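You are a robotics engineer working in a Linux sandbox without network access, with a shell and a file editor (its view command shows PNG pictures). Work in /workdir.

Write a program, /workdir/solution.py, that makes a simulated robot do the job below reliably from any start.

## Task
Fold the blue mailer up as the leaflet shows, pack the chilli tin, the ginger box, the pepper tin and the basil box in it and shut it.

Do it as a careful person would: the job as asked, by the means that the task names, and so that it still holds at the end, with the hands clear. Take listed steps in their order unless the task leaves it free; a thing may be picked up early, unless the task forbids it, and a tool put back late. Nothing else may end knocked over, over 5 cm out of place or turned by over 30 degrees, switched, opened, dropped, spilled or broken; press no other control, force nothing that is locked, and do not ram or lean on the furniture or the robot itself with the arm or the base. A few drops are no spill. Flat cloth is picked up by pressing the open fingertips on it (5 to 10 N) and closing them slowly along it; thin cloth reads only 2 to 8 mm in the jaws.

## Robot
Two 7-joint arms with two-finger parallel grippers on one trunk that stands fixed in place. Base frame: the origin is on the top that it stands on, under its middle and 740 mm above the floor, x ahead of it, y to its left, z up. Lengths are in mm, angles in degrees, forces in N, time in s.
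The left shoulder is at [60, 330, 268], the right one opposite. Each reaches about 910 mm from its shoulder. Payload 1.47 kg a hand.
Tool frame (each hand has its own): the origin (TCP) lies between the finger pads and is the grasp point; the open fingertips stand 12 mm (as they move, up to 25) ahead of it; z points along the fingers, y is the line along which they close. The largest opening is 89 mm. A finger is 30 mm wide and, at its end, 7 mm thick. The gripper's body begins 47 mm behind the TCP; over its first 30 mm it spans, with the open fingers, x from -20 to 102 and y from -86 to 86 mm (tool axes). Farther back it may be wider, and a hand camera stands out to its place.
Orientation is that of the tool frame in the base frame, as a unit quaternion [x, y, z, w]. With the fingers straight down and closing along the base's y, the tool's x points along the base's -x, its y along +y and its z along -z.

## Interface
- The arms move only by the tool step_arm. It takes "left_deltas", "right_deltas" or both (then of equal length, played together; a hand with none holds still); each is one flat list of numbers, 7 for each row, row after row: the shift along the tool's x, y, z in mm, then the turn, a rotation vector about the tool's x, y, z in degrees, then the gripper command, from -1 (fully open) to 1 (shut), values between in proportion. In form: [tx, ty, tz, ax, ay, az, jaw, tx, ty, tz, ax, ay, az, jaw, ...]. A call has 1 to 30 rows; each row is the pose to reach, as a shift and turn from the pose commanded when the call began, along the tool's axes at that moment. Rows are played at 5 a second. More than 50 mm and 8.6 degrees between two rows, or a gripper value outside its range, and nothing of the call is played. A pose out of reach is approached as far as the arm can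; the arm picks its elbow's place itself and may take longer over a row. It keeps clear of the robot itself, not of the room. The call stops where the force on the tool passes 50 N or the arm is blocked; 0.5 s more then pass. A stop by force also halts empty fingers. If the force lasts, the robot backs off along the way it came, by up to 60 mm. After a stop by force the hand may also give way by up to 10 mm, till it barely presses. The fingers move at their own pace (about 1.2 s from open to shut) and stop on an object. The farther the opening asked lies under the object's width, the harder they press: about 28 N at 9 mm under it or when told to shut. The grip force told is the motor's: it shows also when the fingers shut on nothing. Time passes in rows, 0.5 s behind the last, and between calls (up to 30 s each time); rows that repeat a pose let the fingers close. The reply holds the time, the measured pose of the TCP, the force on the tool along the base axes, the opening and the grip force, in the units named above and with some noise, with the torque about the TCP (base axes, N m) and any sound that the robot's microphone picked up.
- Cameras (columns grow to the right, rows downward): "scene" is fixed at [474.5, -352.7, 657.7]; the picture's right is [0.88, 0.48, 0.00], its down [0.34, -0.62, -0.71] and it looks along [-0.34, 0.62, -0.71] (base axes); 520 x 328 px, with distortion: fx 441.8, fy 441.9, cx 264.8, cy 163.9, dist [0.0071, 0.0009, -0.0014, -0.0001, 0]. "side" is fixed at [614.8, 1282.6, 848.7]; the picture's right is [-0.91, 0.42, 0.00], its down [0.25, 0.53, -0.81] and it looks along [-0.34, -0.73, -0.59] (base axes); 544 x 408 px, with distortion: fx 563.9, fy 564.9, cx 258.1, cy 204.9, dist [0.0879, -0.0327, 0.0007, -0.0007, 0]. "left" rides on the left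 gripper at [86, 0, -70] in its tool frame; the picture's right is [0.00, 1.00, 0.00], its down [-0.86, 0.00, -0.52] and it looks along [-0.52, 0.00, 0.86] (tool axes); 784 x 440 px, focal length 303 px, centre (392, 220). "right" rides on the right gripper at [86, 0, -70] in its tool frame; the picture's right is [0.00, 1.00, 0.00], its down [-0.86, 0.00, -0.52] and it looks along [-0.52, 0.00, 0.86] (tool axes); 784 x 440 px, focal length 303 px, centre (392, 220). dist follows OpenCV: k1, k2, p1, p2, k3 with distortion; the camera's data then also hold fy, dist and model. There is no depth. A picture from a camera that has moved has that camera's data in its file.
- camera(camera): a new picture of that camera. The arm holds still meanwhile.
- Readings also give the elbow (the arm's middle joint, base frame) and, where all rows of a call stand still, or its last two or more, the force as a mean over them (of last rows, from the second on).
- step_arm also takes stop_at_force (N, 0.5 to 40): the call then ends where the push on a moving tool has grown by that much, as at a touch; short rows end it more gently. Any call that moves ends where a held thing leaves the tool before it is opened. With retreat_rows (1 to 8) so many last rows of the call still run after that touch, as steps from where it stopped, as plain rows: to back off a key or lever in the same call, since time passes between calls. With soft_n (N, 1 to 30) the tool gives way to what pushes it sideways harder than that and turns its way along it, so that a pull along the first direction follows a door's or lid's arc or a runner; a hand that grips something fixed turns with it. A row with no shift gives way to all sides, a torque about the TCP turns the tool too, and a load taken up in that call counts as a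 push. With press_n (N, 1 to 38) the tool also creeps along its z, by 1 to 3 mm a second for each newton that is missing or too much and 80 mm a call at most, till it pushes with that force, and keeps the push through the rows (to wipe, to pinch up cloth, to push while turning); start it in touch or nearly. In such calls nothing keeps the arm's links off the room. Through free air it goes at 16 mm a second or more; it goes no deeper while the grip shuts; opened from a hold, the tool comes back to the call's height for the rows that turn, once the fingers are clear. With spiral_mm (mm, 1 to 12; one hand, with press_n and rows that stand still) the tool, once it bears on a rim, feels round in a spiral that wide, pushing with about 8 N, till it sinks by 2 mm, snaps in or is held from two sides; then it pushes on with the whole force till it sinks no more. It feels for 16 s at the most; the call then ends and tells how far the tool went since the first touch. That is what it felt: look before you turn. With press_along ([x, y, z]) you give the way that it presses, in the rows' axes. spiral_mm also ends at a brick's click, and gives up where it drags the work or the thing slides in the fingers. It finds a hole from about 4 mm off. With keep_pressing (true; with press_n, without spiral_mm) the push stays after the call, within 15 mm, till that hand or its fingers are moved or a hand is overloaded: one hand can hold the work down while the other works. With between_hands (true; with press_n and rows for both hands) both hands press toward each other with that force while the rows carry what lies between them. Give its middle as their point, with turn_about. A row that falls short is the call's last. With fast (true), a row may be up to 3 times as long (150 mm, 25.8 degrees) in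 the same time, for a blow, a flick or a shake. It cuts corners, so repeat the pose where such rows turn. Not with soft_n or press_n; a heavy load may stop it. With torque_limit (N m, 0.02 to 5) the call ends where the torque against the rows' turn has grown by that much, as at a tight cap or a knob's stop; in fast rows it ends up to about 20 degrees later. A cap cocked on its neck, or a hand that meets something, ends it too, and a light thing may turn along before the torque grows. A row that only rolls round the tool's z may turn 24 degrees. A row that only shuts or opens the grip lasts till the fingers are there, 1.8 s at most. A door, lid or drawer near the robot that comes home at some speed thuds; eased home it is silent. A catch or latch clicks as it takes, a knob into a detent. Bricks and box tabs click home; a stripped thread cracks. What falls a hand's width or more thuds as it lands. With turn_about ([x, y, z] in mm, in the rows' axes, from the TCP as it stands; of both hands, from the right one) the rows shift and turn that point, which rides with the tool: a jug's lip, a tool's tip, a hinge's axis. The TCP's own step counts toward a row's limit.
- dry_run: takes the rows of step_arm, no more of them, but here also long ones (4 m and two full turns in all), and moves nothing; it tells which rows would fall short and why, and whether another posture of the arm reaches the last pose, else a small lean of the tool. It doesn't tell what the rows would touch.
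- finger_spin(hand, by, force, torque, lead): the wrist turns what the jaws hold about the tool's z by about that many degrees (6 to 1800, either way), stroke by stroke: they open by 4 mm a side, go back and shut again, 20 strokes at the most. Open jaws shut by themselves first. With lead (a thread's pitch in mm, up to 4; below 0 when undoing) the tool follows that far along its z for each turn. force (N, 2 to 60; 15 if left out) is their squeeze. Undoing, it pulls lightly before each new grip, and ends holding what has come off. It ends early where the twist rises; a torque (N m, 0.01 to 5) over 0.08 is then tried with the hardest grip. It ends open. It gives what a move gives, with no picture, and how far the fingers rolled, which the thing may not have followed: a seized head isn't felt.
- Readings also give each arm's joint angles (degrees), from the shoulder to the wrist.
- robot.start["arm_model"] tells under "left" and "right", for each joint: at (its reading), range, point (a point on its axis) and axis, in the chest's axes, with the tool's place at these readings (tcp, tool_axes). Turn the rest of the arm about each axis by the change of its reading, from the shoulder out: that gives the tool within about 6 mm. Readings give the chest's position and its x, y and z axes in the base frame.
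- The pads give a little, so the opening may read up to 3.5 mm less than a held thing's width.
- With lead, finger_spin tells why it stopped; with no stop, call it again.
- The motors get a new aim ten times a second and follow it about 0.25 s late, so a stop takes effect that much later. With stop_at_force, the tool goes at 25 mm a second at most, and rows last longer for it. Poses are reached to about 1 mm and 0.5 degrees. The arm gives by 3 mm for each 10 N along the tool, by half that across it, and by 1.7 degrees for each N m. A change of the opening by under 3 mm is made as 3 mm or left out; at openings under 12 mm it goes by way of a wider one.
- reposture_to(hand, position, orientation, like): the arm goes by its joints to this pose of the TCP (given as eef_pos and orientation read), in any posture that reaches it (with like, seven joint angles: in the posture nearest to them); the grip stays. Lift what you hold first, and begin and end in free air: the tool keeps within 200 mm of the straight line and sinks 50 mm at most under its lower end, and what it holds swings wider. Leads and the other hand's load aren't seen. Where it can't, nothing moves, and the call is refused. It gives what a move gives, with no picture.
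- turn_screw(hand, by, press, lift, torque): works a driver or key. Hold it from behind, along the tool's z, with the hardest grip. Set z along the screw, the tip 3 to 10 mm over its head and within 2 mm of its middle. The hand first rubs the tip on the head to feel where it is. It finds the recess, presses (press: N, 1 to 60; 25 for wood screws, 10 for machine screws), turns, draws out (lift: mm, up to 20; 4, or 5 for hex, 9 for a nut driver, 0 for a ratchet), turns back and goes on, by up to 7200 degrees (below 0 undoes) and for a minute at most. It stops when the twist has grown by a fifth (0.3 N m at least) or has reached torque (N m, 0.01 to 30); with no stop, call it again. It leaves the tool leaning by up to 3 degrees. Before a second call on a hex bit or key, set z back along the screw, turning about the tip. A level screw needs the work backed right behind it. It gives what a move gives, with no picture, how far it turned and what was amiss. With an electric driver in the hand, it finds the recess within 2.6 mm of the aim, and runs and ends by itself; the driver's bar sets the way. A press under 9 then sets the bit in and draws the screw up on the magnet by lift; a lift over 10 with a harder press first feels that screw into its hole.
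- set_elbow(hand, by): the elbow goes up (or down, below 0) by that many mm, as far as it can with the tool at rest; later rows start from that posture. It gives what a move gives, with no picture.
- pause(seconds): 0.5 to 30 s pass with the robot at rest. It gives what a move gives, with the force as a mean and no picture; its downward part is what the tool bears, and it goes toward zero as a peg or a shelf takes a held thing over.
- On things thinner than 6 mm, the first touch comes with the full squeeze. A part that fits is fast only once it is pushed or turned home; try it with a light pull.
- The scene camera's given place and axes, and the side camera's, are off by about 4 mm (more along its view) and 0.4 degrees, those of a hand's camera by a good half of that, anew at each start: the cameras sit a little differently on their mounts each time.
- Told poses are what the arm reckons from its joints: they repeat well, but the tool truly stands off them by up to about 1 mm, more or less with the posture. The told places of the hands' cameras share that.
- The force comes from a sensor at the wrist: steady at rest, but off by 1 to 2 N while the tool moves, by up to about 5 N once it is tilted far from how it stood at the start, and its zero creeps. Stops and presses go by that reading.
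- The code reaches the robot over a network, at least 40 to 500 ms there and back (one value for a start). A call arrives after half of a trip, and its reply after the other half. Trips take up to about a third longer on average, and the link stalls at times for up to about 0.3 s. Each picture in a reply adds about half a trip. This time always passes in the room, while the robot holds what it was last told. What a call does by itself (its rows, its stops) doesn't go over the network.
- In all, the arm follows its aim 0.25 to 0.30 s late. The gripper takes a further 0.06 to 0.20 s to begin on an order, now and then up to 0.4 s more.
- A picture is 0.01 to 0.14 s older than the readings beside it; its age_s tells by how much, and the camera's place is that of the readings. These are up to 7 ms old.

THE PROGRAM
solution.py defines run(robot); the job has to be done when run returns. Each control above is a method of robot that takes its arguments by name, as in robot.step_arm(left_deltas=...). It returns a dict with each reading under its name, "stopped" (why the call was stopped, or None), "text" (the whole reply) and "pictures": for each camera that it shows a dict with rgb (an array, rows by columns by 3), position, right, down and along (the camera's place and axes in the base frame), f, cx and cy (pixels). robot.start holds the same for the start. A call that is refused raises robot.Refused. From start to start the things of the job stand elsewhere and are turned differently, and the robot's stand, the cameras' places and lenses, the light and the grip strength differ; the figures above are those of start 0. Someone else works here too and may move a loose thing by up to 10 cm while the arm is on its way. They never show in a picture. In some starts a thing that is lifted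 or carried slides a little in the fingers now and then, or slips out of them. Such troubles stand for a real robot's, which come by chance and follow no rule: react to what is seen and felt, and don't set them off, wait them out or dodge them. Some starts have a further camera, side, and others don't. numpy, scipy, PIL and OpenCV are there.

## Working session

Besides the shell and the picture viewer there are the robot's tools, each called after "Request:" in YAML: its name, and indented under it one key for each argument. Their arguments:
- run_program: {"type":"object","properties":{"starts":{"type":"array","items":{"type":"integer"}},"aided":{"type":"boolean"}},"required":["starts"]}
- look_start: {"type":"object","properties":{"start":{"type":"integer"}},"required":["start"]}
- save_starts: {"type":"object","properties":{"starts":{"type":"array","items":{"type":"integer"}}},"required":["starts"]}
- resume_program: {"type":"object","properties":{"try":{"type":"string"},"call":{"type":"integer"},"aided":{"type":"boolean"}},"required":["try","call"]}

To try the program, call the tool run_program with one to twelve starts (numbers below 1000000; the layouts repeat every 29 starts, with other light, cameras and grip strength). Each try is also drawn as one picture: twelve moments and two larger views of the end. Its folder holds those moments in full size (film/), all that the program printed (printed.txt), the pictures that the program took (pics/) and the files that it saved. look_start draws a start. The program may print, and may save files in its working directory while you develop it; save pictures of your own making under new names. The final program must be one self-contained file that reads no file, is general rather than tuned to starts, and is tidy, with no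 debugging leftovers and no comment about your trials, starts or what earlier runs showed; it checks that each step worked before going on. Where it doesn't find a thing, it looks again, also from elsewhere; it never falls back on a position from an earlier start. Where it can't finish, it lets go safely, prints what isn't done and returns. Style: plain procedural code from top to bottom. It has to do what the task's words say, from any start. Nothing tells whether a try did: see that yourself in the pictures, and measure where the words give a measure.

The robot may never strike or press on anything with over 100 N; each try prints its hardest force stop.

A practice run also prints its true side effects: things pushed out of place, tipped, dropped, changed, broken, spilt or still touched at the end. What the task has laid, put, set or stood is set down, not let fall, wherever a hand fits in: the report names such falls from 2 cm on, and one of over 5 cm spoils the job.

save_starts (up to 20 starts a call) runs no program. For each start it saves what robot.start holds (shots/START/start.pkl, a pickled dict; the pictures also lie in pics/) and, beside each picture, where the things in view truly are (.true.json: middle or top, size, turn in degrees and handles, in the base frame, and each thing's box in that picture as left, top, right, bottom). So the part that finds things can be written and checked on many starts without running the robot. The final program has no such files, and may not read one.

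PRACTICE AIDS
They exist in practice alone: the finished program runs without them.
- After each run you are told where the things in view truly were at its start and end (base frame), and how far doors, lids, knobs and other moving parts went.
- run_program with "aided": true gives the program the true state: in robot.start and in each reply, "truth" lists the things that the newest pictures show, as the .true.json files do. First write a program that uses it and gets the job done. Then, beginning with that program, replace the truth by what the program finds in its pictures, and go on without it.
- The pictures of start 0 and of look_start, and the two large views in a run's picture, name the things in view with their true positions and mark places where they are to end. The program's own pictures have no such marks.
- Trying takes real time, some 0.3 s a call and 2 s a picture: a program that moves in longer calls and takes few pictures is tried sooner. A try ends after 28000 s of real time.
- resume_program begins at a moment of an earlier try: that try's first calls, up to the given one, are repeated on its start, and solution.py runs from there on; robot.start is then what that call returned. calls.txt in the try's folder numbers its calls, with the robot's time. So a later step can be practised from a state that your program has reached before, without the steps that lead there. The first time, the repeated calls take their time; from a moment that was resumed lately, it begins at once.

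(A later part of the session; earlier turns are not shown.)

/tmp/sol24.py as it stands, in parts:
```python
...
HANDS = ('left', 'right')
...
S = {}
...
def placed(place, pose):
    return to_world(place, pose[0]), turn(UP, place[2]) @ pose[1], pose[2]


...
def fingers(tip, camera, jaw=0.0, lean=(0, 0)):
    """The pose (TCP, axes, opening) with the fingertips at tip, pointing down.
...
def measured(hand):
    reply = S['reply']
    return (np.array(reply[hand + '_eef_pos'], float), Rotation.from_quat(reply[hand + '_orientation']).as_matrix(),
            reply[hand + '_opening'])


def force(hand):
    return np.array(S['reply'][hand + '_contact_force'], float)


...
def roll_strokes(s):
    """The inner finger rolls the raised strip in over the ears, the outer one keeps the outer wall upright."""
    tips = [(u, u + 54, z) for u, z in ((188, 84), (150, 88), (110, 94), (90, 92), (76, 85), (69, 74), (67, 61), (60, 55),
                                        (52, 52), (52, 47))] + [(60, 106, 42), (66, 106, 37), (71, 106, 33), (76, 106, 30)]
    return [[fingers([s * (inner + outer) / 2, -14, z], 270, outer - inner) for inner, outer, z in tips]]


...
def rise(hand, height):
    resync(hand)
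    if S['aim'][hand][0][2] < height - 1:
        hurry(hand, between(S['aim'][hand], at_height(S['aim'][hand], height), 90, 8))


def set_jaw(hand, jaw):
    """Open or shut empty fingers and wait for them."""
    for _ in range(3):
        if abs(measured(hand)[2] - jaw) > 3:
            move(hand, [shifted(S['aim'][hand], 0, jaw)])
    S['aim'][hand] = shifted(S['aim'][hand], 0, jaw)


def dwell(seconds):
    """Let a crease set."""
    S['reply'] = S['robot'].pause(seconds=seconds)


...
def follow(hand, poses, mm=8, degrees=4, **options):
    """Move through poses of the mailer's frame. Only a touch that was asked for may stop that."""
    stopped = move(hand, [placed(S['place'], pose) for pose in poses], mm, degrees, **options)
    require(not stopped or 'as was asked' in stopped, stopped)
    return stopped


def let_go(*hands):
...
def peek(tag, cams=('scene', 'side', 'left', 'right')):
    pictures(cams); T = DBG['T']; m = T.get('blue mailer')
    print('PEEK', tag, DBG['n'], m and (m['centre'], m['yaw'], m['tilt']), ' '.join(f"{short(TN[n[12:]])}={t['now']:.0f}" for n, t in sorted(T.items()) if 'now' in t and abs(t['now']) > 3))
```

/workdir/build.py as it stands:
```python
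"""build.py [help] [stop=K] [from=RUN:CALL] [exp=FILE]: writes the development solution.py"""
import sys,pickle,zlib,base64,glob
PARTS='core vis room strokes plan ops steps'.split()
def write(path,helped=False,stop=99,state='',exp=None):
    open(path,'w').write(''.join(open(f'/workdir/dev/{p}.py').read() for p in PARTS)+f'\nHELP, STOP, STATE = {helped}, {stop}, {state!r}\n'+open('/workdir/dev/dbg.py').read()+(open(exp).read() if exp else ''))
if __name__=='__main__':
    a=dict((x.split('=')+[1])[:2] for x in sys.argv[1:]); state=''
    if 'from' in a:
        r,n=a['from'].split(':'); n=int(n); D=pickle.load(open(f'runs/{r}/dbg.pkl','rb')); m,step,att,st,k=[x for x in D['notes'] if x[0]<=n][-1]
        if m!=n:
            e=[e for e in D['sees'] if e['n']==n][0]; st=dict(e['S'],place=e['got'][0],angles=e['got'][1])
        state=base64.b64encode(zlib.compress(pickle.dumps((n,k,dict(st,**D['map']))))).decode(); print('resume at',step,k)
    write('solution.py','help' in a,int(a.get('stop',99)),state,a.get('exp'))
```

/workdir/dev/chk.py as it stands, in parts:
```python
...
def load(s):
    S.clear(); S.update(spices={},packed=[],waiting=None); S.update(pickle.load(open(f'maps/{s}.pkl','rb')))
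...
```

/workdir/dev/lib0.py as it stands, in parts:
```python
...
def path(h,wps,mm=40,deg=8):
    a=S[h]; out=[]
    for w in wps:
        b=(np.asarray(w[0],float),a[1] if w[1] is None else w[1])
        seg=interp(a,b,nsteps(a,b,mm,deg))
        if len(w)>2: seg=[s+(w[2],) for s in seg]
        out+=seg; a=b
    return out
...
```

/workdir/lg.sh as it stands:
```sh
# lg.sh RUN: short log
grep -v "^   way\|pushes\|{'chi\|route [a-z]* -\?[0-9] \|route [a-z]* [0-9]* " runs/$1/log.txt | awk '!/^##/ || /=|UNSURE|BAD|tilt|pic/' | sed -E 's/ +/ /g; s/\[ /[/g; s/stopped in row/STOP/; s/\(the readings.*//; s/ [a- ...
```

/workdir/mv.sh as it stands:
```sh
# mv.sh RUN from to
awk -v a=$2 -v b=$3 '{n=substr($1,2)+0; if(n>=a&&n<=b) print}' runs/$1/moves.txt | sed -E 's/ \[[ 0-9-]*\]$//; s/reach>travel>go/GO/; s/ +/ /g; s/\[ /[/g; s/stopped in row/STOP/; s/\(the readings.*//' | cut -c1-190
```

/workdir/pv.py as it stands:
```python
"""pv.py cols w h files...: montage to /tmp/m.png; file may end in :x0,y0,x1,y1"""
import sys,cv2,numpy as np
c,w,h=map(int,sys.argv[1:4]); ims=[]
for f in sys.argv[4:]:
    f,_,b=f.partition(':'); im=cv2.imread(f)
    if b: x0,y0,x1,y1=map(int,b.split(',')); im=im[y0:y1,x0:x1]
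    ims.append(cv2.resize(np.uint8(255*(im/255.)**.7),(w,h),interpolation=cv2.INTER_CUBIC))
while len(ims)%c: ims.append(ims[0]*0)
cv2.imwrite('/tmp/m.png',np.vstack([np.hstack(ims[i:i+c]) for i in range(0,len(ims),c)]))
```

View /tmp/m.png

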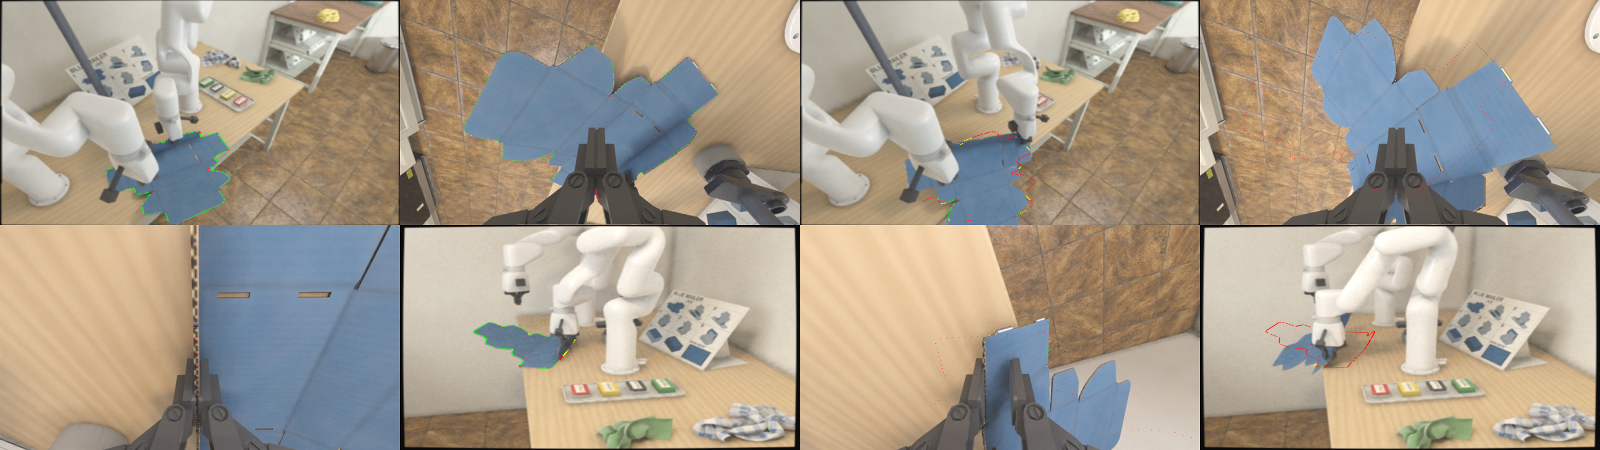

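```bash
cd /workdir && sh lg.sh 042_start24; sh lg.sh 042_start21 | grep -v plan
```

```text
== 0 survey 
## 34 see0 t=40 [230.5 -156.5 79.7] [0.5 -0.5 -0.3] 
== 34 t=40 cpu=32 raise_front 
 plan 22 right (array([51.5, 48. , 31. ]), 0) [1]
## 40 see1 t=78 [230.3 -156.3 79.6] [0.3 -0.3 -0.4] s0.8 546/615 
## 54 see2 t=100 [229.4 -159.4 79. ] [-0.6 -0.4 -0. ] s1.0 284/334 49/52 front=18/19
## 63 see3 t=112 [229.5 -158.7 78.9] [0.5 -0.7 -0.1] s0.8 426/563 48/81 front=60/60
== 63 t=112 cpu=33 crease_back 
## 75 see4 t=141 [228.3 -158.8 79.1] [-0.7 -0.8 0.1] s0.7 380/498 
## 84 see5 t=155 [223. -162.2 79.4] [-1. -0.2 0.4] s1.1 441/491 
## 89 see6 t=162 [267.8 -43.2 208.1] [0.8 -0.2 0.1] s1.1 533/578 
 plan 34 left (array([30. , 99.5, 31. ]), 90) [1]
## 105 see7 t=187 [267.4 -40.9 208.5] [2.4 -2.9 -0.5] s0.6 616/695 0/0 back=30/29
== 105 t=187 cpu=46 raise_back 
 plan 24 right (array([214., 0., 28.]), 0) [1]
## 113 see8 t=196 [270.3 -49.6 206.8] [1.3 -1.6 -0.2] s0.6 661/761 
## 125 see9 t=220 [268.6 -48.5 207.1] [-0.4 0.5 0.1] s0.8 458/509 33/33 back=77/76
== 126 t=222 cpu=47 fold_ears -1
## 136 see10 t=238 [268.7 -48.8 207.2] [-0.3 0.2 0.2] s0.7 637/697 
fold ears: the fingers have no hold on the front
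== 143 t=250 cpu=51 fold_ears 1 -1
## 147 see11 t=250 [277.4 -69. 207.3] [-0.6 0. 0.3] s0.8 674/731 front=58/57 back=70/72
 plan 19 left (array([72. , -61.5, 55. ]), 0) [0 0]
## 152 see12 t=259 [277.5 -68.9 207.3] [-0.5 0.1 0.3] s0.7 626/689 
## 161 see13 t=268 [279. -69.7 207.5] [1. 0.3 0.5] s0.8 584/679 
## 170 see14 t=286 [278. -68.5 207.5] [-0. 0.5 0.5] s0.6 442/531 16/16 lbe=84/84
## 179 see15 t=303 [276.7 -67.3 207.6] [-0.3 0.7 -0.4] s0.8 512/613 11/13 lfe=90/88
== 179 t=303 cpu=59 raise_strip -1
## 185 see16 t=316 [333.8 -125. 447.9] [-0.2 -1. -0.1] s0.9 534/596 
 plan 21 right (array([72. , -61.5, 55. ]), 0) [1]
## 194 see17 t=326 [319.8 -126.6 449.1] [-0.2 -1.6 0.1] s0.8 563/627 
## 203 see18 t=336 [315.9 -128.2 449.4] [-1.1 -1.2 0.4] s0.8 609/635 
## 220 see19 t=368 [308.5 -136.2 448.5] [-13.5 -9.2 -0.5] s1.9 229/538 16/22 10/26 51/95 UNSURE BAD tilt 15 front=83/74 lo=63/54 lt=24/32 li=4/15
== 220 t=368 cpu=67 fold_ears 1
## 227 see20 t=386 [286.1 -67.4 677.1] [1.1 6.6 -1.9] s4.2 176/456 UNSURE BAD tilt 16 
 plan 13 right (array([-72. , -61.5, 55. ]), 180) [0 0]
## 235 see21 t=395 [284.2 -76. 679.1] [0.2 -1. 0.1] s0.5 599/662 
## 244 see22 t=404 [287.1 -76.9 679. ] [1.1 -0.9 -0. ] s0.7 546/620 
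## 253 see23 t=424 [287.4 -78.6 679. ] [2.4 -1.6 0. ] s0.5 579/647 18/18 rbe=84/82
## 262 see24 t=442 [285. -78.4 678.7] [1. -1.4 -0.3] s0.5 518/571 5/7 rfe=88/86
== 262 t=442 cpu=73 roll_first_wall -1
 plan 22 left (array([102. , 3.1, 79.5]), 0) [0 0]
## 271 see25 t=452 [293.3 -69.1 676.5] [0.3 -1.1 0.5] s0.7 506/559 
## 281 see26 t=462 [294.5 -70.2 676.8] [0.5 -2.2 -0.2] s1.1 468/537 
## 286 see27 t=465 [295.5 -68.8 676.3] [1.5 -0.8 -0.7] s0.7 486/562 
## 293 see28 t=474 [294.7 -68.7 676.4] [0.7 -0.7 -0.6] s0.8 455/519 43/45 back=92
## 299 see29 t=479 [295.2 -68.7 676.5] [1.2 -0.7 -0.5] s0.5 574/619 88/94 front=92/92
PEEK slid 310 ([297.0, -69.0, 2.0], -43.0, 0) lbe=90 lfe=90 li=114 lo=90 lt=65 rbe=81 rfe=87
 rim 9.2 63.900000000000006
## 321 see30 t=512 [296.7 -69.3 677. ] [-0.3 -1.3 -0. ] s0.8 486/616 80/100 51/63 front=59 back=79 lt=90/36 li=90/67
roll first wall: the left wall does not hold
== 323 t=517 cpu=76 roll_first_wall 1 -1
## 327 see31 t=517 [296.7 -69.3 676.9] [-0.3 -1.3 -0.1] s0.8 597/794 BAD front=58 back=78 lid=-6/-1 flap=5 rfe=87/86 rbe=82/81 rw=-6/-2 lfe=92/88 lbe=90/84 lo=97/42 lt=90
 plan 15 left (array([102. , 3.1, 79.5]), 0) [0 0]
## 333 see32 t=528 [296.5 -68.8 676.9] [-0.5 -0.8 -0.1] s0.7 567/665 
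roll first wall: the fingers have no hold on the front
== 340 t=540 cpu=83 roll_first_wall 2 -1
## 344 see33 t=540 [311.1 -51.1 676.6] [0.1 -0.1 -0.4] s0.8 613/712 front=57/57 back=74 lid=-5/-1 flap=8/1 rfe=86/86 rbe=81/81 rw=-4/-1 lfe=86/88 lbe=79 lw=5 lo=46 lt=31 
## 349 see34 t=550 [311.1 -51.2 676.7] [0.1 -0.2 -0.3] s0.7 567/639 
roll first wall: the fingers have no hold on the front
FAILED roll first wall
end 356 561.8 90
== 0 survey 
## 33 see0 t=42 [168.4 130.2 109.7] [0.4 0.2 -0.3] 
== 33 t=42 cpu=75 raise_front 
## 39 see1 t=79 [168.6 130.4 109.7] [0.6 0.4 -0.3] s0.8 385/435 
## 53 see2 t=104 [161.4 129.4 105.8] [1.4 -1.6 -0.2] s1.2 214/270 41/68 front=19/19
## 62 see3 t=116 [162.6 128.5 105.9] [0.6 -0.5 -0.1] s0.8 347/398 77/96 front=60/59
== 62 t=116 cpu=76 crease_back 
## 70 see4 t=142 [162.9 127.9 105.9] [0.9 -1.1 -0.1] s0.7 411/442 
## 79 see5 t=152 [162.7 127.3 105.9] [-0.3 0.3 -0.1] s1.1 364/438 
## 85 see6 t=162 [245.5 70.1 245.8] [1.5 0.1 -0.2] s0.9 389/457 
## 95 see7 t=175 [256.8 63.2 245. ] [0.8 0.2 -0. ] s0.6 660/684 
## 104 see8 t=190 [262. 57.2 244.7] [1. 0.2 -0.3] s0.6 587/652 
## 119 see9 t=212 [259.2 60. 244.7] [1.2 0. -0.3] s0.7 557/630 0/0 back=28/28
== 119 t=212 cpu=92 raise_back 
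## 124 see10 t=216 [238.6 59.4 245. ] [0.6 -0.6 0. ] s0.8 556/626 
## 132 see11 t=223 [249.4 55.5 245.9] [1.4 -0.5 -0.1] s0.6 603/634 
## 143 see12 t=244 [248. 56.7 245.5] [0. 0.7 -0.5] s0.6 528/589 28/36 back=76/76
== 144 t=247 cpu=93 fold_ears -1
## 152 see13 t=260 [248.7 56.6 245.6] [0.7 0.6 -0.4] s0.7 310/337 
## 161 see14 t=274 [255.6 58.6 245.4] [1.6 -0.4 0.4] s1.1 277/329 
## 166 see15 t=279 [225.6 -59.7 585.7] [2.6 -1.7 -0.3] s1.3 314/343 
## 174 see16 t=289 [231.9 -71.9 584.1] [-0.1 -1.9 0.1] s0.9 363/394 
## 183 see17 t=298 [235.2 -73.3 583.9] [2.2 -1.3 -0.1] s1.4 350/416 
## 193 see18 t=319 [233.6 -71.3 584.3] [1.6 -0.3 0.3] s0.6 586/658 26/26 lbe=87/84
## 202 see19 t=337 [232.8 -71.4 584.3] [0.8 -0.4 0.3] s0.8 511/603 27/37 BAD/86
== 202 t=337 cpu=102 raise_strip -1
## 209 see20 t=354 [252.2 32.6 824.2] [-0.8 -0.4 0.2] s1.0 450/550 
## 219 see21 t=367 [240.1 28.1 826.3] [0.1 0.1 0.3] s0.7 515/556 
## 228 see22 t=376 [233.3 24. 826. ] [0.3 0. 0. ] s0.6 493/554 
## 243 see23 t=405 [238.9 26. 825.9] [-0.1 -0. -0.1] s0.8 464/565 42/46 4/4 97/97 lo=44/44 lt=27/25 li=16/20
== 243 t=405 cpu=109 fold_ears 1
## 249 see24 t=418 [223.7 105.5 1126. ] [1.7 0.5 0. ] s1.3 323/558 
## 258 see25 t=431 [212.2 113.8 1127.9] [1.2 0.8 -0.1] s0.6 539/687 
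## 267 see26 t=442 [209.1 115.9 1128. ] [1.1 0.9 0. ] s0.5 528/680 
## 277 see27 t=462 [210.3 115.6 1128. ] [1.3 0.6 0. ] s0.4 374/514 9/10 rbe=84/82
## 287 see28 t=480 [210. 115.7 1127.9] [1. 0.7 -0.1] s0.5 481/665 16/20 rfe=90/87
== 287 t=480 cpu=115 roll_first_wall -1
## 292 see29 t=484 [229. 114.6 1128.1] [1. 0.6 0.1] s0.5 522/686 
## 300 see30 t=494 [222.5 120.1 1126.4] [0.5 0.1 0.4] s0.7 507/667 
## 309 see31 t=504 [220.3 121.5 1126.2] [0.3 0.5 0.2] s0.7 429/655 
## 314 see32 t=507 [219.5 121. 1126.2] [-0.5 -0. 0.2] s0.8 309/539 
## 321 see33 t=516 [221.7 119.5 1127.1] [1.7 -1.5 0.1] s0.9 349/472 83/85 back=91 lbe=80/88 lo=47/42
## 327 see34 t=521 [220. 119.6 1126.6] [0. -1.4 -0.4] s0.6 461/570 60/88 front=93/92
PEEK slid 338 ([220.0, 120.0, 2.0], 46.0, 0) lbe=90 lfe=90 li=112 lo=90 lt=68 rbe=80 rfe=85
 rim 9.2 63.0
## 352 see35 t=560 [219.4 118.6 1126.4] [0.4 -0.4 0.4] s0.8 403/560 54/62 11/13 front=60 back=76 lbe=90/84 li=90/64
roll first wall: the left wall does not hold
== 354 t=564 cpu=120 roll_first_wall 1 -1
## 358 see36 t=564 [218.9 119. 1126.3] [-0.1 -0. 0.3] s0.8 501/745 BAD front=59 back=77 lid=-4/-1 flap=7 rfe=85/84 rbe=79/79 lfe=86/86 lbe=83/84 lo=92/34 lt=90/39 li=90/6
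## 364 see37 t=578 [218.4 118.6 1126.2] [-0.6 -0.4 0.2] s0.7 570/687 
## 373 see38 t=587 [216.4 121. 1126.3] [-0.6 -0. 0.3] s0.6 508/649 
## 379 see39 t=592 [240. 138.4 1135.7] [-0. 0.4 -0.3] s0.7 533/636 
## 384 see40 t=595 [239.7 138.1 1135.7] [-0.3 -0.9 -0.3] s0.6 410/502 
## 391 see41 t=604 [240.7 137.5 1135.9] [0.7 -1.5 -0.1] s0.8 391/452 83/85 back=92 lbe=82/88
## 397 see42 t=610 [239.8 137.8 1135.7] [-0.2 -1.2 -0.3] s0.6 468/528 62/78 front=92/91
 #402 t=623 r roll_in tip [-89.5 -12.7 57.7] F [1.1 0.2 1.4] oF [0.5 0.2 5.6] op 40.4 STOP 17 (right hand): the force on the tool passed its limit at 57 N 
roll first wall: STOP 17 (right hand): the force on the tool passed its limit at 57 N 
== 405 t=627 cpu=130 roll_first_wall 2 -1
## 409 see43 t=627 [242.9 142.1 1135.8] [0.9 0.1 -0.2] s0.5 558/667 BAD front=60 back=77 rfe=87/86 rbe=81/81 lfe=86/86 lbe=73/84 lo=34/34 lt=46/40 li=58/64
## 415 see44 t=639 [241.6 143.3 1135.3] [-0.4 1.3 -0.7] s1.3 337/621 UNSURE front=91/59
roll first wall: the fingers have no hold on the front
FAILED roll first wall
end 422 651.3 137
```

```bash
cd /workdir && sh mv.sh 042_start24 204 216 | grep -v GO;  sh mv.sh 042_start24 287 320 | grep -v GO; echo; sh mv.sh 042_start21 328 348 | grep -v GO; cat > pk.py <<'E'
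"""pk.py RUN CALL...: picture files taken at these calls"""
import sys,pickle,glob,os
d=glob.glob('runs/'+sys.argv[1])[0]; D=pickle.load(open(d+'/dbg.pkl','rb')); F=sorted(glob.glob(d+'/pics/*.png'),key=lambda f:int(os.path.basename(f).split('_')[0]))[-len(D['pics']):]
print(*[f for f,p in zip(F,D['pics']) if str(p[3]) in sys.argv[2:]])
E
python pv.py 2 784 440 $(python pk.py 042_start24 310) $(python pk.py 042_start21 338)
```

```text
 #207 t=346 r lift_edge>touch_table tip [-254.7 -11.2 -0.7] F [-0.6 -0.2 0.2] oF [-0.2 0.7 0.9] op 0.0 STOP 8 (right hand): force 
 #208 t=351 r lift_edge tip [-227.9 -11. 44.5] F [-5.3 1. 1.9] oF [7. -0.4 2.4] op 0.0 
 #210 t=355 r lift_edge tip [-261.3 -10.1 44.1] F [-0.1 0.1 0.1] oF [0.2 0.1 0.5] op 0.0 
 #211 t=357 r lift_edge tip [-256.4 -10.2 0.5] F [-0.5 0.1 -0.1] oF [0.1 0.4 0.4] op 0.0 
 #213 t=363 r tip [-68.1 -18.1 85.9] F [-3.4 -3.4 19.7] oF [1.2 -0.5 -7.3] op 0.0 
 #215 t=367 r tip [-143.1 -10.5 111.7] F [-0.4 0.2 -0.3] oF [-0.5 -0.2 0.5] op 0.0 
 #216 t=368 r rise tip [-142.4 -10.3 145.2] F [-0.5 -0. -0.1] oF [-0.5 -0.2 0.6] op 0.0 
 #287 t=470 r tip [102. 3.9 54. ] F [-0. -0.8 1.4] oF [-1.4 2.7 16.2] op 19.6 
 #288 t=472 r tip [102.8 6.5 48.8] F [-0.4 -2. 8.4] oF [-0.3 3.3 13.4] op 20.4 
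 #289 t=474 r tip [103.8 9.4 44.8] F [-0.1 -3.3 20.4] oF [-1.1 5.8 13.3] op 21.6 
 #294 t=478 l let_go tip [-72.8 -90.8 28.5] F [0.5 0.2 -0.2] oF [0.6 -1.9 13.6] op 71.7 
 #295 t=479 l let_go>rise tip [-73.3 -90.3 105.7] F [0.3 0.4 0.1] oF [0.4 -2.3 13.9] op 71.7 
 #303 t=487 l roll_in tip [-117.1 -13.4 91.7] F [0.1 -0.2 0.2] oF [0.3 -1.6 13.4] op 53.5 
 #304 t=492 l roll_in tip [-91. -14.6 31.8] F [-1.7 0. 4.9] oF [0.2 -2.8 15.7] op 30.8 
 #305 t=493 l roll_in tip [-94.8 -14.2 29.7] F [-1.9 -1.1 0.4] oF [0.4 -2.7 15.2] op 22.1 
 #306 t=495 l roll_in tip [-99.2 -14. 29.9] F [-2.1 -0.7 0.4] oF [0.7 -2.6 15.1] op 13.7 
 #307 t=496 l roll_in tip [-101.3 -13.9 29.7] F [-4.6 0.1 3.7] oF [0.8 -2.3 15.1] op 9.2 
 #308 t=499 l roll_in tip [-98.8 -15.7 15.8] F [-9.8 1. 28.3] oF [1.2 -1.2 13.5] op 9.5 
 #309 t=500 l roll_in tip [-99.4 -14.2 15.7] F [1.2 -1.4 -0.3] oF [0.9 -1.5 13.8] op 9.2 
 #311 t=502 l roll_in tip [-100. -13.7 17.4] F [0.5 0.1 0.6] oF [1.1 -1.2 13.7] op 43.7 
 #312 t=504 l roll_in tip [-100.7 -13.7 82.2] F [0.2 -0.1 -0.5] oF [0.3 -0.8 13.6] op 43.7 
 #313 t=506 l roll_in>set_jaw tip [-100.4 -13.8 81.7] F [0.4 0.1 0.5] oF [-0.2 -1. 13.5] op 0.0 
 #314 t=508 l roll_in tip [-99. -10.1 63.9] F [-6.1 3.7 18.1] oF [-0. -1. 13.3] op 0.0 
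 #315 t=510 l roll_in>set_jaw tip [-99.1 -10.1 63.9] F [0.2 0.2 0.4] oF [0.1 -1.8 14.3] op 30.0 
 #316 t=512 l roll_in>rise tip [-100.7 -9.9 136. ] F [-0.1 -0.1 0. ] oF [0.7 -1.7 13.7] op 30.0 
 #317 t=512 r let_go tip [101.8 3.1 55.9] F [0.1 -0.4 0.5] oF [0.2 -0.2 -0.2] op 19.9 

 #331 t=532 r roll_in tip [-117. -14. 92.5] F [-0.4 -0.6 0.3] oF [0.7 -0.9 14.2] op 53.6 
 #332 t=536 r roll_in tip [-90.3 -13.9 31. ] F [1.3 -0.7 2.3] oF [0.3 -0.6 13.6] op 30.4 
 #333 t=537 r roll_in tip [-94. -13.5 29.7] F [2.7 -1. -0.1] oF [0.1 -0.4 13.7] op 21.2 
 #334 t=539 r roll_in tip [-98.1 -13.4 29.9] F [1.1 -0.2 -0.2] oF [0.8 -0.5 13.4] op 12.4 
 #335 t=540 r roll_in tip [-100.1 -13.5 29.3] F [2.7 -0.7 0. ] oF [0.1 -0.6 13.2] op 9.2 
 #336 t=542 r roll_in tip [-100.7 -13.3 28.3] F [-1.7 -0.1 0. ] oF [0.8 0.3 4.3] op 9.2 STOP 8 (right hand): force 
 #337 t=544 r roll_in tip [-100.3 -13.5 29. ] F [-0.7 -0.7 -0.6] oF [0.9 0.3 4. ] op 9.2 
 #339 t=546 r roll_in tip [-100. -13.2 31.1] F [0.8 0. 0.5] oF [0.3 -0.4 5.1] op 43.6 
 #340 t=548 r roll_in tip [-100.5 -14. 83.3] F [0.1 -0.5 0. ] oF [0.5 -0.4 5.4] op 43.6 
 #341 t=549 r roll_in>set_jaw tip [-100.9 -13.8 82.3] F [-1.7 -0.5 1.4] oF [0.6 -0.4 5.2] op 6.4 
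 #342 t=550 r roll_in>set_jaw tip [-100.8 -13.7 82.3] F [-1.8 -0.2 1.4] oF [0.6 -0.4 5.5] op 6.4 
 #343 t=551 r roll_in>set_jaw tip [-100.7 -13.7 82.3] F [-1.7 0.2 1.5] oF [0.6 -0.3 5.4] op 6.4 
 #344 t=553 r roll_in tip [-100.4 -9.5 73.5] F [0.8 -0.2 0.2] oF [-0. -0.7 4.7] op 0.0 STOP 4 (right hand): the held thing left the tool 
 #345 t=555 r roll_in tip [-98.3 -10. 63. ] F [-2.2 -3.2 14.2] oF [0.3 -0.4 4.7] op 0.0 
 #346 t=557 r roll_in>set_jaw tip [-98.6 -10.1 63.8] F [0.6 -0.1 0.5] oF [0.3 -0.6 4.8] op 30.0 
 #347 t=558 r roll_in>rise tip [-99.4 -10. 135.9] F [0.2 -0.4 -0.2] oF [0.5 -0.2 5.9] op 30.0 
 #348 t=560 l let_go tip [103.1 0.7 66.4] F [-0.1 0. 0.3] oF [0.2 -0.2 -0.2] op 20.0 
```

View /tmp/m.png

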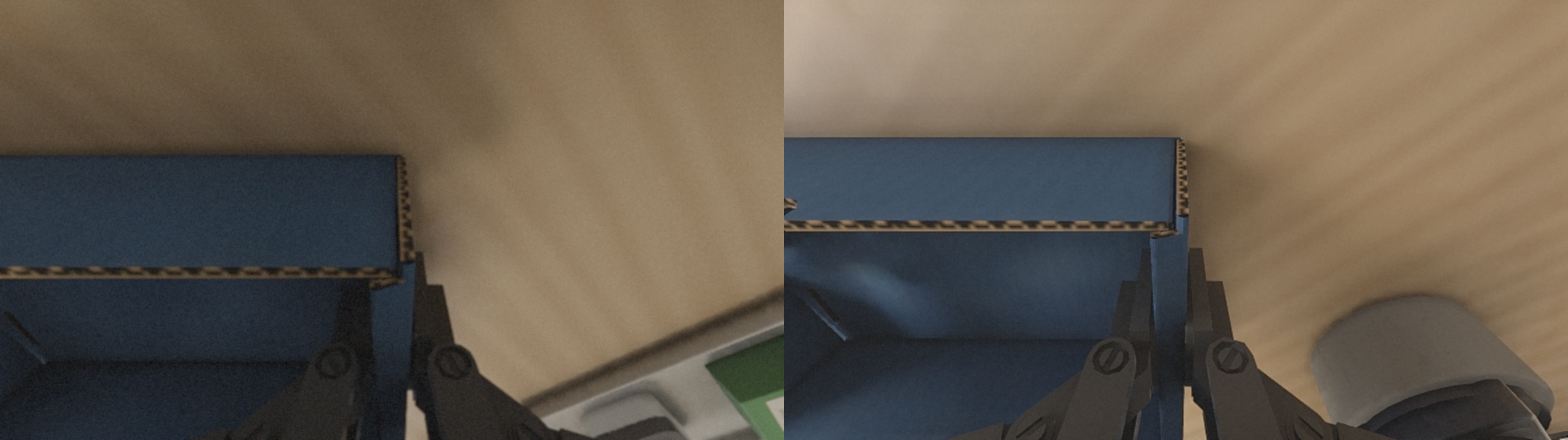

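```bash
cd /workdir && ls -t /tmp/*.py | head; for r in 038 039 040 041; do echo $r; grep -h "PEEK\|click" runs/${r}_*/log.txt | cut -c1-170; done; sed -n '/^def roll/,/^def [a-q]/p' dev/ops_v2.py | head -60; grep -l click runs/*/log.txt runs/*/printed.txt
```

```text
/tmp/sol24.py
/tmp/sol21.py
/tmp/sol10.py
/tmp/sol39.py
/tmp/sol40.py
/tmp/sol45.py
/tmp/sol46.py
/tmp/a.py
/tmp/sol8.py
/tmp/sol42.py
038
PEEK 0 337 ([231.0, 132.0, 2.0], 48.0, 0) back=92 front=92 lfe=88 rbe=82 rfe=84
PEEK 1 340 ([231.0, 132.0, 2.0], 48.0, 0) back=92 front=92 lfe=88 rbe=82 rfe=84
PEEK 2 343 ([231.0, 132.0, 2.0], 48.0, 0) back=91 front=92 lfe=88 rbe=82 rfe=85
PEEK 3 346 ([231.0, 132.0, 2.0], 48.0, 0) back=90 front=91 lfe=88 rbe=82 rfe=85
PEEK 4 349 ([231.0, 132.0, 2.0], 48.0, 0) back=89 front=90 lfe=88 rbe=82 rfe=85
PEEK 5 352 ([231.0, 132.0, 2.0], 48.0, 0) back=88 front=90 lfe=88 rbe=82 rfe=84
PEEK 6 355 ([231.0, 132.0, 2.0], 48.0, 0) back=86 front=88 lfe=88 rbe=82 rfe=85
PEEK over 360 ([231.0, 132.0, 2.0], 48.0, 0) lfe=88 li=19 lo=50 lt=31 rbe=82 rfe=85
039
PEEK (110, 162, 91) 339 ([231.0, 132.0, 2.0], 48.0, 0) lfe=88 li=17 lo=40 lt=26 rbe=82 rfe=85
PEEK (90, 142, 87) 341 ([231.0, 132.0, 2.0], 48.0, 0) lbe=86 lfe=88 li=19 lo=48 lt=31 rbe=82 rfe=85
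PEEK (76, 128, 79) 343 ([231.0, 132.0, 2.0], 48.0, 0) lbe=87 lfe=88 li=22 lo=56 lt=39 rbe=82 rfe=85
PEEK (69, 121, 70) 345 ([231.0, 132.0, 2.0], 48.0, 0) lbe=87 lfe=88 li=28 lo=57 lt=54 rbe=82 rfe=85
PEEK (65, 117, 62) 347 ([231.0, 132.0, 2.0], 48.0, 0) lbe=87 lfe=88 li=34 lo=55 lt=74 rbe=82 rfe=85
PEEK (60, 112, 55) 349 ([231.0, 132.0, 2.0], 48.0, 0) lbe=89 lfe=88 li=24 lo=55 lt=89 rbe=82 rfe=85
PEEK (54, 106, 50) 351 ([234.0, 136.0, 2.0], 48.0, 0) lbe=90 lfe=90 li=17 lo=56 lt=95 rbe=86 rfe=89
PEEK (54, 106, 45) 353 ([234.0, 136.0, 2.0], 48.0, 0) lbe=91 lfe=90 li=11 lo=56 lt=100 rbe=86 rfe=89
PEEK (62, 106, 40) 355 ([234.0, 136.0, 2.0], 48.0, 0) lbe=91 lfe=91 lo=55 lt=109 rbe=86 rfe=89
040
PEEK (110, 158, 94) 339 ([231.0, 132.0, 2.0], 48.0, 0) lfe=89 li=21 lo=71 lt=35 rbe=82 rfe=84
PEEK (90, 138, 92) 341 ([231.0, 132.0, 2.0], 48.0, 0) lfe=89 li=24 lo=77 lt=41 rbe=82 rfe=84
PEEK (76, 124, 85) 343 ([231.0, 132.0, 2.0], 48.0, 0) lbe=89 lfe=89 li=29 lw=-3 lo=80 lt=48 rbe=82 rfe=84
PEEK (69, 117, 74) 345 ([231.0, 132.0, 2.0], 48.0, 0) lbe=89 lfe=89 li=34 lo=81 lt=56 rbe=82 rfe=84
PEEK (68, 116, 62) 347 ([231.0, 132.0, 2.0], 48.0, 0) lbe=89 lfe=89 li=37 lo=81 lt=67 rbe=82 rfe=84
PEEK (63, 111, 56) 349 ([231.0, 132.0, 2.0], 48.0, 0) lbe=89 lfe=89 li=40 lo=82 lt=71 rbe=82 rfe=84
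PEEK (58, 106, 52) 351 ([231.0, 132.0, 2.0], 48.0, 0) lbe=90 lfe=90 li=39 lo=87 lt=73 rbe=82 rfe=84
PEEK (58, 106, 46) 353 ([231.0, 132.0, 2.0], 48.0, 0) lbe=90 lfe=90 li=40 lo=88 lt=78 rbe=82 rfe=84
PEEK (62, 106, 41) 355 ([231.0, 132.0, 2.0], 48.0, 0) lbe=90 lfe=90 li=48 lo=88 lt=79 rbe=82 rfe=84
PEEK rolled 361 ([231.0, 132.0, 2.0], 48.0, 0) front=89 lbe=90 lfe=90 li=78 lo=88 lt=79 rbe=81 rfe=83
PEEK squeezed 368 ([232.0, 133.0, 2.0], 48.0, 0) front=88 lfe=90 li=111 lo=90 lt=69 rbe=81 rfe=84
PEEK pushed 373 ([232.0, 133.0, 2.0], 48.0, 0) front=88 lfe=90 li=111 lo=90 lt=69 rbe=81 rfe=84
PEEK up 379 ([228.0, 129.0, 2.0], 48.0, 0) lbe=88 lfe=88 li=64 lo=52 lt=45 rbe=76 rfe=78
041
PEEK rolled 341 ([231.0, 132.0, 2.0], 48.0, 0) lbe=90 lfe=89 li=80 lo=88 lt=72 rbe=81 rfe=84
PEEK squeezed 345 ([231.0, 132.0, 2.0], 48.0, 0) lbe=90 lfe=90 li=111 lo=90 lt=69 rbe=81 rfe=84
PEEK pushed 347 ([231.0, 132.0, 2.0], 48.0, 0) lbe=90 lfe=90 li=111 lo=90 lt=69 rbe=81 rfe=84
PEEK pushed 349 ([231.0, 132.0, 2.0], 48.0, 0) lbe=90 lfe=90 li=109 lo=90 lt=71 rbe=81 rfe=84
PEEK pushed 351 ([231.0, 132.0, 2.0], 48.0, 0) lbe=90 lfe=90 li=108 lo=90 lt=72 rbe=81 rfe=84
PEEK open 353 ([231.0, 132.0, 2.0], 48.0, 0) lbe=90 lfe=90 li=108 lo=90 lt=72 rbe=81 rfe=84
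PEEK up 358 ([231.0, 132.0, 2.0], 48.0, 0) lbe=90 lfe=90 li=108 lo=90 lt=72 rbe=81 rfe=84
def roll_strokes(s):
    """The inner finger rolls the raised strip in over the ears, the outer one keeps the outer wall upright."""
    tips = [(u, u + 48, z) for u, z in ((190, 88), (150, 90), (110, 98), (90, 98), (76, 90), (69, 76), (68, 62), (63, 56),
                                        (58, 52), (58, 46))] + [(62, 106, 41), (66, 106, 37), (71, 106, 33), (76, 106, 30)]
    return [[fingers([s * (inner + outer) / 2, -14, z], 270, outer - inner) for inner, outer, z in tips]]


def brace_strokes(s):
runs/031_start89/log.txt
runs/032_start89/log.txt
```

```bash
cd /workdir && cat > dev/x1.py <<'E'
def main():
    hand, s = 'left', -1
    S['aim'][hand] = measured(hand)[:2] + (12.0,)
    peek('start', [hand])
    follow(hand, [fingers([s * 100, -14, 30], 270, 9)] * 3, 3); peek('jaw9', [hand])
    follow(hand, [fingers([s * 100, -14, 30], 270, 12)] * 3, 3); peek('jaw12', [hand])
    follow(hand, [fingers([s * 100, 0, 30], 270, 12, (0, -20)), fingers([s * 100, 15, 26], 270, 12, (0, -30))], 6, 5); peek('leant', [hand])
    for z in (20, 17, 14, 11, 8, 5):
        follow(hand, [fingers([s * 100, 15, z], 270, 12, (0, -30))], 2); peek(f'z{z}', [hand])
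        if force(hand)[2] > 24: break
    follow(hand, [fingers([s * 100, 15, 26], 270, 12, (0, -30))], 4); peek('eased', [hand])
    follow(hand, [fingers([s * 100, 15, 26], 270, 40, (0, -30))] * 2, 4); peek('open', [hand])
    follow(hand, [fingers([s * 100, -14, 100], 270, 40)], 25, 8)
    let_go(*HANDS); dwell(2); peek('free')
E
python build.py help from=042_start24:299 exp=dev/x1.py
```

```text
resume at roll_first_wall 7
```

Request:
resume_program:
  try: "042_start24"
  call: 306
  aided: true

```text
start 24: the program ran to its end; ended at 523 s after 30 calls; force stops 0; side effects: none; picture: runs/043_start24/film.png
truly, at the start (base frame, mm): blue mailer middle [230.0, -156.0, 2.0], turned 80.0 degrees; chilli tin middle [353.0, 206.0, 15.0], turned 91.0 degrees; blue mailer inside top [226.0, -155.0, 3.0], turned 80.0 degrees; ginger box middle [273.0, 205.0, 15.0], turned 91.0 degrees; pepper tin middle [193.0, 204.0, 15.0], turned 91.0 degrees; basil box middle [113.0, 202.0, 15.0], turned 91.0 degrees; blue mailer right front ear middle [344.0, -47.0, 2.0], turned to -0.0 degrees (shut 90.0, open 0.0); blue mailer front wall middle [322.0, -173.0, 2.0], turned to 0.0 degrees (shut 90.0, open 0.0); blue mailer right outer wall middle [255.0, -23.0, 2.0], turned to 0.0 degrees (shut 90.0, open 0.0); blue mailer right wall top middle [261.0, 11.0, 2.0], turned to 0.0 degrees (shut 90.0, open 0.0); blue mailer right inner wall middle [267.0, 45.0, 2.0], turned to 0.0 degrees (shut 90.0, open 0.0); blue mailer right back ear middle [163.0, -14.0, 2.0], turned to 0.0 degrees (shut 90.0, open 0.0); white parts tray middle [233.0, 204.0, 6.0], turned 91.0 degrees; blue mailer left front ear middle [297.0, -298.0, 2.0], turned to -0.0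 degrees (shut 90.0, open 0.0); blue mailer back wall middle [139.0, -139.0, 2.0], turned to -0.0 degrees (shut 90.0, open 0.0); blue mailer left outer wall middle [206.0, -289.0, 2.0], turned to 0.0 degrees (shut 90.0, open 0.0)
truly, at the end (base frame, mm): blue mailer middle [295.0, -60.0, 2.0], turned -44.0 degrees; chilli tin middle [353.0, 206.0, 15.0], turned 91.0 degrees; blue mailer inside top [298.0, -57.0, 3.0], turned -44.0 degrees; ginger box middle [273.0, 205.0, 15.0], turned 91.0 degrees; pepper tin middle [193.0, 204.0, 15.0], turned 91.0 degrees; basil box middle [113.0, 202.0, 15.0], turned 91.0 degrees; blue mailer left inner wall middle [213.0, 20.0, 70.0], turned to 70.6 degrees (shut 90.0, open 0.0); blue mailer right back ear middle [403.0, -105.0, 37.0], turned to 71.2 degrees (shut 90.0, open 0.0); blue mailer right front ear middle [333.0, -175.0, 41.0], turned to 73.9 degrees (shut 90.0, open 0.0); blue mailer right outer wall middle [391.0, -154.0, 2.0], turned to 0.7 degrees (shut 90.0, open 0.0); blue mailer left wall top middle [193.0, 40.0, 54.0], turned to 34.8 degrees (shut 90.0, open 0.0); blue mailer left front ear middle [184.0, -28.0, 42.0], turned to 87.9 degrees (shut 90.0, open 0.0); blue mailer right lid wing middle [443.0, -73.0, 121.0], turned to -1.5 degrees (shut 90.0, open 0.0); blue mailer right wall top middle [416.0, -179.0, 2.0], turned to -0.2 degrees (shut 90.0, open 0.0); blue mailer left outer wall middle [207.0, 26.0, 26.0], turned to 51.4 degrees (shut 90.0, open 0.0); blue mailer left back ear middle [251.0, 42.0, 38.0], turned to 84.2 degrees (shut 90.0, open 0.0)
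truly, parts that move: blue mailer right front ear turns from 90 (shut) to 0 (open) degrees: -0 at the start, -0 to 145.3 on the way, 73.9 at the end; blue mailer front wall turns from 90 (shut) to 0 (open) degrees: 0 at the start, 0 to 109.3 on the way, 92.1 at the end; blue mailer right outer wall turns from 90 (shut) to 0 (open) degrees: 0 at the start, 0 to 2.8 on the way, 0.7 at the end; blue mailer right wall top turns from 90 (shut) to 0 (open) degrees: 0 at the start, -0.3 to 0 on the way, -0.2 at the end; blue mailer right inner wall turns from 90 (shut) to 0 (open) degrees: 0 at the start, 0 to 0.3 on the way, 0.2 at the end; blue mailer right back ear turns from 90 (shut) to 0 (open) degrees: 0 at the start, -4 to 142.6 on the way, 71.2 at the end; blue mailer left front ear turns from 90 (shut) to 0 (open) degrees: -0 at the start, -0 to 153.9 on the way, 87.9 at the end; blue mailer back wall turns from 90 (shut) to 0 (open) degrees: -0 at the start, -0 to 90.2 on the way, 90.1 at the end
```

```bash
cd /workdir && r=$(ls runs | tail -1); cat runs/$r/log.txt | cut -c1-200; sh mv.sh $r 0 999
```

```text
PEEK start 301 ([293.0, -69.0, 2.0], -44.0, 0) lbe=90 lfe=90 li=110 lo=90 lt=63 rbe=78 rfe=82
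PEEK jaw9 303 ([293.0, -69.0, 2.0], -44.0, 0) lbe=90 lfe=90 li=115 lo=90 lt=62 rbe=78 rfe=82
PEEK jaw12 305 ([293.0, -69.0, 2.0], -44.0, 0) lbe=90 lfe=90 li=115 lo=90 lt=58 rbe=78 rfe=82
PEEK leant 308 ([302.0, -62.0, 2.0], -46.0, 0) lbe=90 lfe=90 li=114 lo=90 lt=56 rbe=79 rfe=82
PEEK z20 310 ([302.0, -62.0, 2.0], -46.0, 0) lbe=90 lfe=90 li=120 lo=90 lt=57 rbe=79 rfe=82
PEEK z17 312 ([302.0, -62.0, 2.0], -46.0, 0) lbe=90 lfe=90 li=120 lo=90 lt=57 rbe=79 rfe=82
PEEK z14 314 ([302.0, -62.0, 2.0], -46.0, 0) lbe=90 lfe=90 li=118 lo=90 lt=59 rbe=79 rfe=82
PEEK z11 316 ([302.0, -62.0, 2.0], -46.0, 0) lbe=90 lfe=90 li=116 lo=90 lt=60 rbe=79 rfe=82
PEEK z8 318 ([302.0, -62.0, 2.0], -46.0, 0) lbe=90 lfe=90 li=114 lo=90 lt=62 rbe=79 rfe=82
PEEK eased 320 ([301.0, -61.0, 5.0], -47.0, 2) lbe=90 lfe=90 li=116 lo=90 lt=61 rbe=79 rfe=82
PEEK open 322 ([301.0, -60.0, 2.0], -47.0, 1) lbe=90 lfe=90 li=107 lo=89 lt=51 rbe=78 rfe=80
PEEK free 329 ([295.0, -60.0, 2.0], -44.0, 0) lbe=84 lfe=88 li=71 lo=51 lt=35 rbe=71 rfe=74
end 329 522.2 1
 #302 t=499 l tip [-100.7 -14.1 29.5] F [-5.7 -0.5 1.9] oF [0.5 -0.9 13.3] op 10.9 
 #304 t=502 l tip [-100.1 -14.2 29.8] F [-4.7 0.7 1.8] oF [0.8 -0.6 13.3] op 12.9 
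 #306 t=504 l tip [-99.2 9.4 27.7] F [1.2 -0.4 -0.1] oF [-0.2 -1.4 3.7] op 10.4 STOP 8 (left hand): the held thing left the tool 
 #307 t=506 l tip [-99.9 14.5 26.2] F [0.2 -0.9 -0.3] oF [0.4 -0.3 5.5] op 11.2 
 #309 t=508 l tip [-99.6 15.2 21.2] F [-0.3 0.4 2.5] oF [-0. -0.7 5.6] op 12.3 
 #311 t=509 l tip [-99.6 15.1 18.7] F [-1.5 0.7 4.6] oF [0.2 -0.5 5.3] op 12.3 
 #313 t=510 l tip [-99.5 14.6 18.1] F [-3.9 2.8 11.5] oF [0.1 -0.6 5.3] op 12.3 
 #315 t=512 l tip [-99.3 14.2 17. ] F [-4.7 2.5 17. ] oF [0.1 -0.7 5.6] op 12.9 
 #317 t=513 l tip [-99. 13.8 16.2] F [-7.4 4.7 25.2] oF [0.4 -0.9 5.4] op 13.2 
 #319 t=515 l tip [-100.5 15.4 25.9] F [-1.8 -0. -0.9] oF [0.8 -0.7 4.9] op 12.9 
 #321 t=517 l tip [-99.4 15.6 25.9] F [1.5 -0.1 -0.4] oF [-0.5 -0.9 5.1] op 40.0 
 #323 t=518 l tip [-100. -14.1 100.3] F [0.1 -0.1 -0.3] oF [-0.1 -0.2 5.4] op 39.5 
 #324 t=520 r let_go tip [103.4 7.7 62.1] F [-0.2 -0.4 -0.5] oF [0.3 -0. -0.5] op 19.9 
```

```bash
cd /workdir && cat > dev/x1.py <<'E'
def main():
    hand, s = 'left', -1
    S['aim'][hand] = placed(S['place'], roll_strokes(s)[0][3])
    P = lambda i, o, z: fingers([s * (i + o) / 2, -14, z], 270, o - i)
    peek('start', [hand])
    for w in ((80,130,85),(78,126,75),(78,121,65),(76,118,57),(70,109,50),(68,106,43),(69,106,36),(72,106,29),(77,106,23),(83,106,19),(89,106,17),(93,106,17),(96,105,17)):
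        follow(hand, [P(*w)], 4); peek(str(w), [hand])
    follow(hand, [P(96,105,12)], 2); peek('down', [hand])
    follow(hand, [P(80,120,14)] * 2, 4); peek('open', [hand])
    follow(hand, [P(80,120,82)], 25)
    set_jaw(hand, 0.0)
    for z in (70, 66, 63, 60, 57):
        follow(hand, [fingers([s * 100, -10, z], 270)], 3); peek(f'rim{z}', [hand])
    rise(hand, 150)
    let_go(*HANDS); dwell(2); peek('free')
E
python build.py help from=042_start24:299 exp=dev/x1.py; cat > xr.sh <<'E'
r=$(ls runs | tail -1); (grep -v "^  #" runs/$r/log.txt | sed -E 's/^PEEK (.*) ([0-9]+) \(\[/#\2 PEEK \1 ([/'; sh mv.sh $r 0 9999 | grep -v GO | sed 's/^ //') | sort -s -t'#' -k2 -n | sed -E 's/\.0([],])/\1/g; s/ t=[0-9]+//' | cut -c1-170; grep -i "click\|thud\|crack" runs/$r/moves.txt | sed -E 's/tip.*\[ *-?[0-9]+ [- 0-9]*\]//'
E
```

```text
resume at roll_first_wall 7
```

Request:
resume_program:
  try: "042_start24"
  call: 303
  aided: true

```text
start 24: the program ran to its end; ended at 532 s after 53 calls; force stops 0; side effects: parcel left inner is still touched; picture: runs/044_start24/film.png
truly, at the start (base frame, mm): blue mailer middle [230.0, -156.0, 2.0], turned 80.0 degrees; chilli tin middle [353.0, 206.0, 15.0], turned 91.0 degrees; blue mailer inside top [226.0, -155.0, 3.0], turned 80.0 degrees; ginger box middle [273.0, 205.0, 15.0], turned 91.0 degrees; pepper tin middle [193.0, 204.0, 15.0], turned 91.0 degrees; basil box middle [113.0, 202.0, 15.0], turned 91.0 degrees; blue mailer right front ear middle [344.0, -47.0, 2.0], turned to -0.0 degrees (shut 90.0, open 0.0); blue mailer front wall middle [322.0, -173.0, 2.0], turned to 0.0 degrees (shut 90.0, open 0.0); blue mailer right outer wall middle [255.0, -23.0, 2.0], turned to 0.0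 degrees (shut 90.0, open 0.0); blue mailer right wall top middle [261.0, 11.0, 2.0], turned to 0.0 degrees (shut 90.0, open 0.0); blue mailer right inner wall middle [267.0, 45.0, 2.0], turned to 0.0 degrees (shut 90.0, open 0.0); blue mailer right back ear middle [163.0, -14.0, 2.0], turned to 0.0 degrees (shut 90.0, open 0.0); white parts tray middle [233.0, 204.0, 6.0], turned 91.0 degrees; blue mailer left front ear middle [297.0, -298.0, 2.0], turned to -0.0 degrees (shut 90.0, open 0.0); blue mailer back wall middle [139.0, -139.0, 2.0], turned to -0.0 degrees (shut 90.0, open 0.0); blue mailer left outer wall middle [206.0, -289.0, 2.0], turned to 0.0 degrees (shut 90.0, open 0.0)
truly, at the end (base frame, mm): blue mailer middle [320.0, -91.0, 5.0], turned -44.0 degrees; chilli tin middle [353.0, 206.0, 15.0], turned 91.0 degrees; blue mailer inside top [323.0, -89.0, 7.0], turned -44.0 degrees; ginger box middle [273.0, 205.0, 15.0], turned 91.0 degrees; pepper tin middle [193.0, 204.0, 15.0], turned 91.0 degrees; basil box middle [113.0, 202.0, 15.0], turned 91.0 degrees; blue mailer left inner wall middle [220.0, 7.0, 92.0], turned to 21.8 degrees (shut 90.0, open 0.0); blue mailer right back ear middle [426.0, -135.0, 38.0], turned to 79.3 degrees (shut 90.0, open 0.0); blue mailer right front ear middle [357.0, -204.0, 42.0], turned to 82.6 degrees (shut 90.0, open 0.0); blue mailer left wall top middle [215.0, 11.0, 59.0], turned to 34.5 degrees (shut 90.0, open 0.0); blue mailer back wall middle [369.0, -42.0, 36.0], turned to 75.8 degrees (shut 90.0, open 0.0); blue mailer right outer wall middle [416.0, -186.0, 2.0], turned to 1.5 degrees (shut 90.0, open 0.0); blue mailer left lid wing middle [305.0, 53.0, 129.0], turned to 0.1 degrees (shut 90.0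, open 0.0); blue mailer left front ear middle [210.0, -61.0, 49.0], turned to 87.8 degrees (shut 90.0, open 0.0); blue mailer right lid wing middle [471.0, -107.0, 121.0], turned to -1.4 degrees (shut 90.0, open 0.0); blue mailer left outer wall middle [230.0, -4.0, 32.0], turned to 45.2 degrees (shut 90.0, open 0.0)
truly, parts that move: blue mailer right front ear turns from 90 (shut) to 0 (open) degrees: -0 at the start, -0 to 145.3 on the way, 82.6 at the end; blue mailer front wall turns from 90 (shut) to 0 (open) degrees: 0 at the start, 0 to 109.3 on the way, 92.1 at the end; blue mailer right outer wall turns from 90 (shut) to 0 (open) degrees: 0 at the start, 0 to 1.5 on the way, 1.5 at the end; blue mailer right wall top turns from 90 (shut) to 0 (open) degrees: 0 at the start, -0.3 to 0 on the way, -0.2 at the end; blue mailer right inner wall turns from 90 (shut) to 0 (open) degrees: 0 at the start, 0 to 0.3 on the way, 0.2 at the end; blue mailer right back ear turns from 90 (shut) to 0 (open) degrees: 0 at the start, -4 to 142.6 on the way, 79.3 at the end; blue mailer left front ear turns from 90 (shut) to 0 (open) degrees: -0 at the start, -0 to 153.9 on the way, 87.8 at the end; blue mailer back wall turns from 90 (shut) to 0 (open) degrees: -0 at the start, -0 to 90.2 on the way, 75.8 at the end
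```

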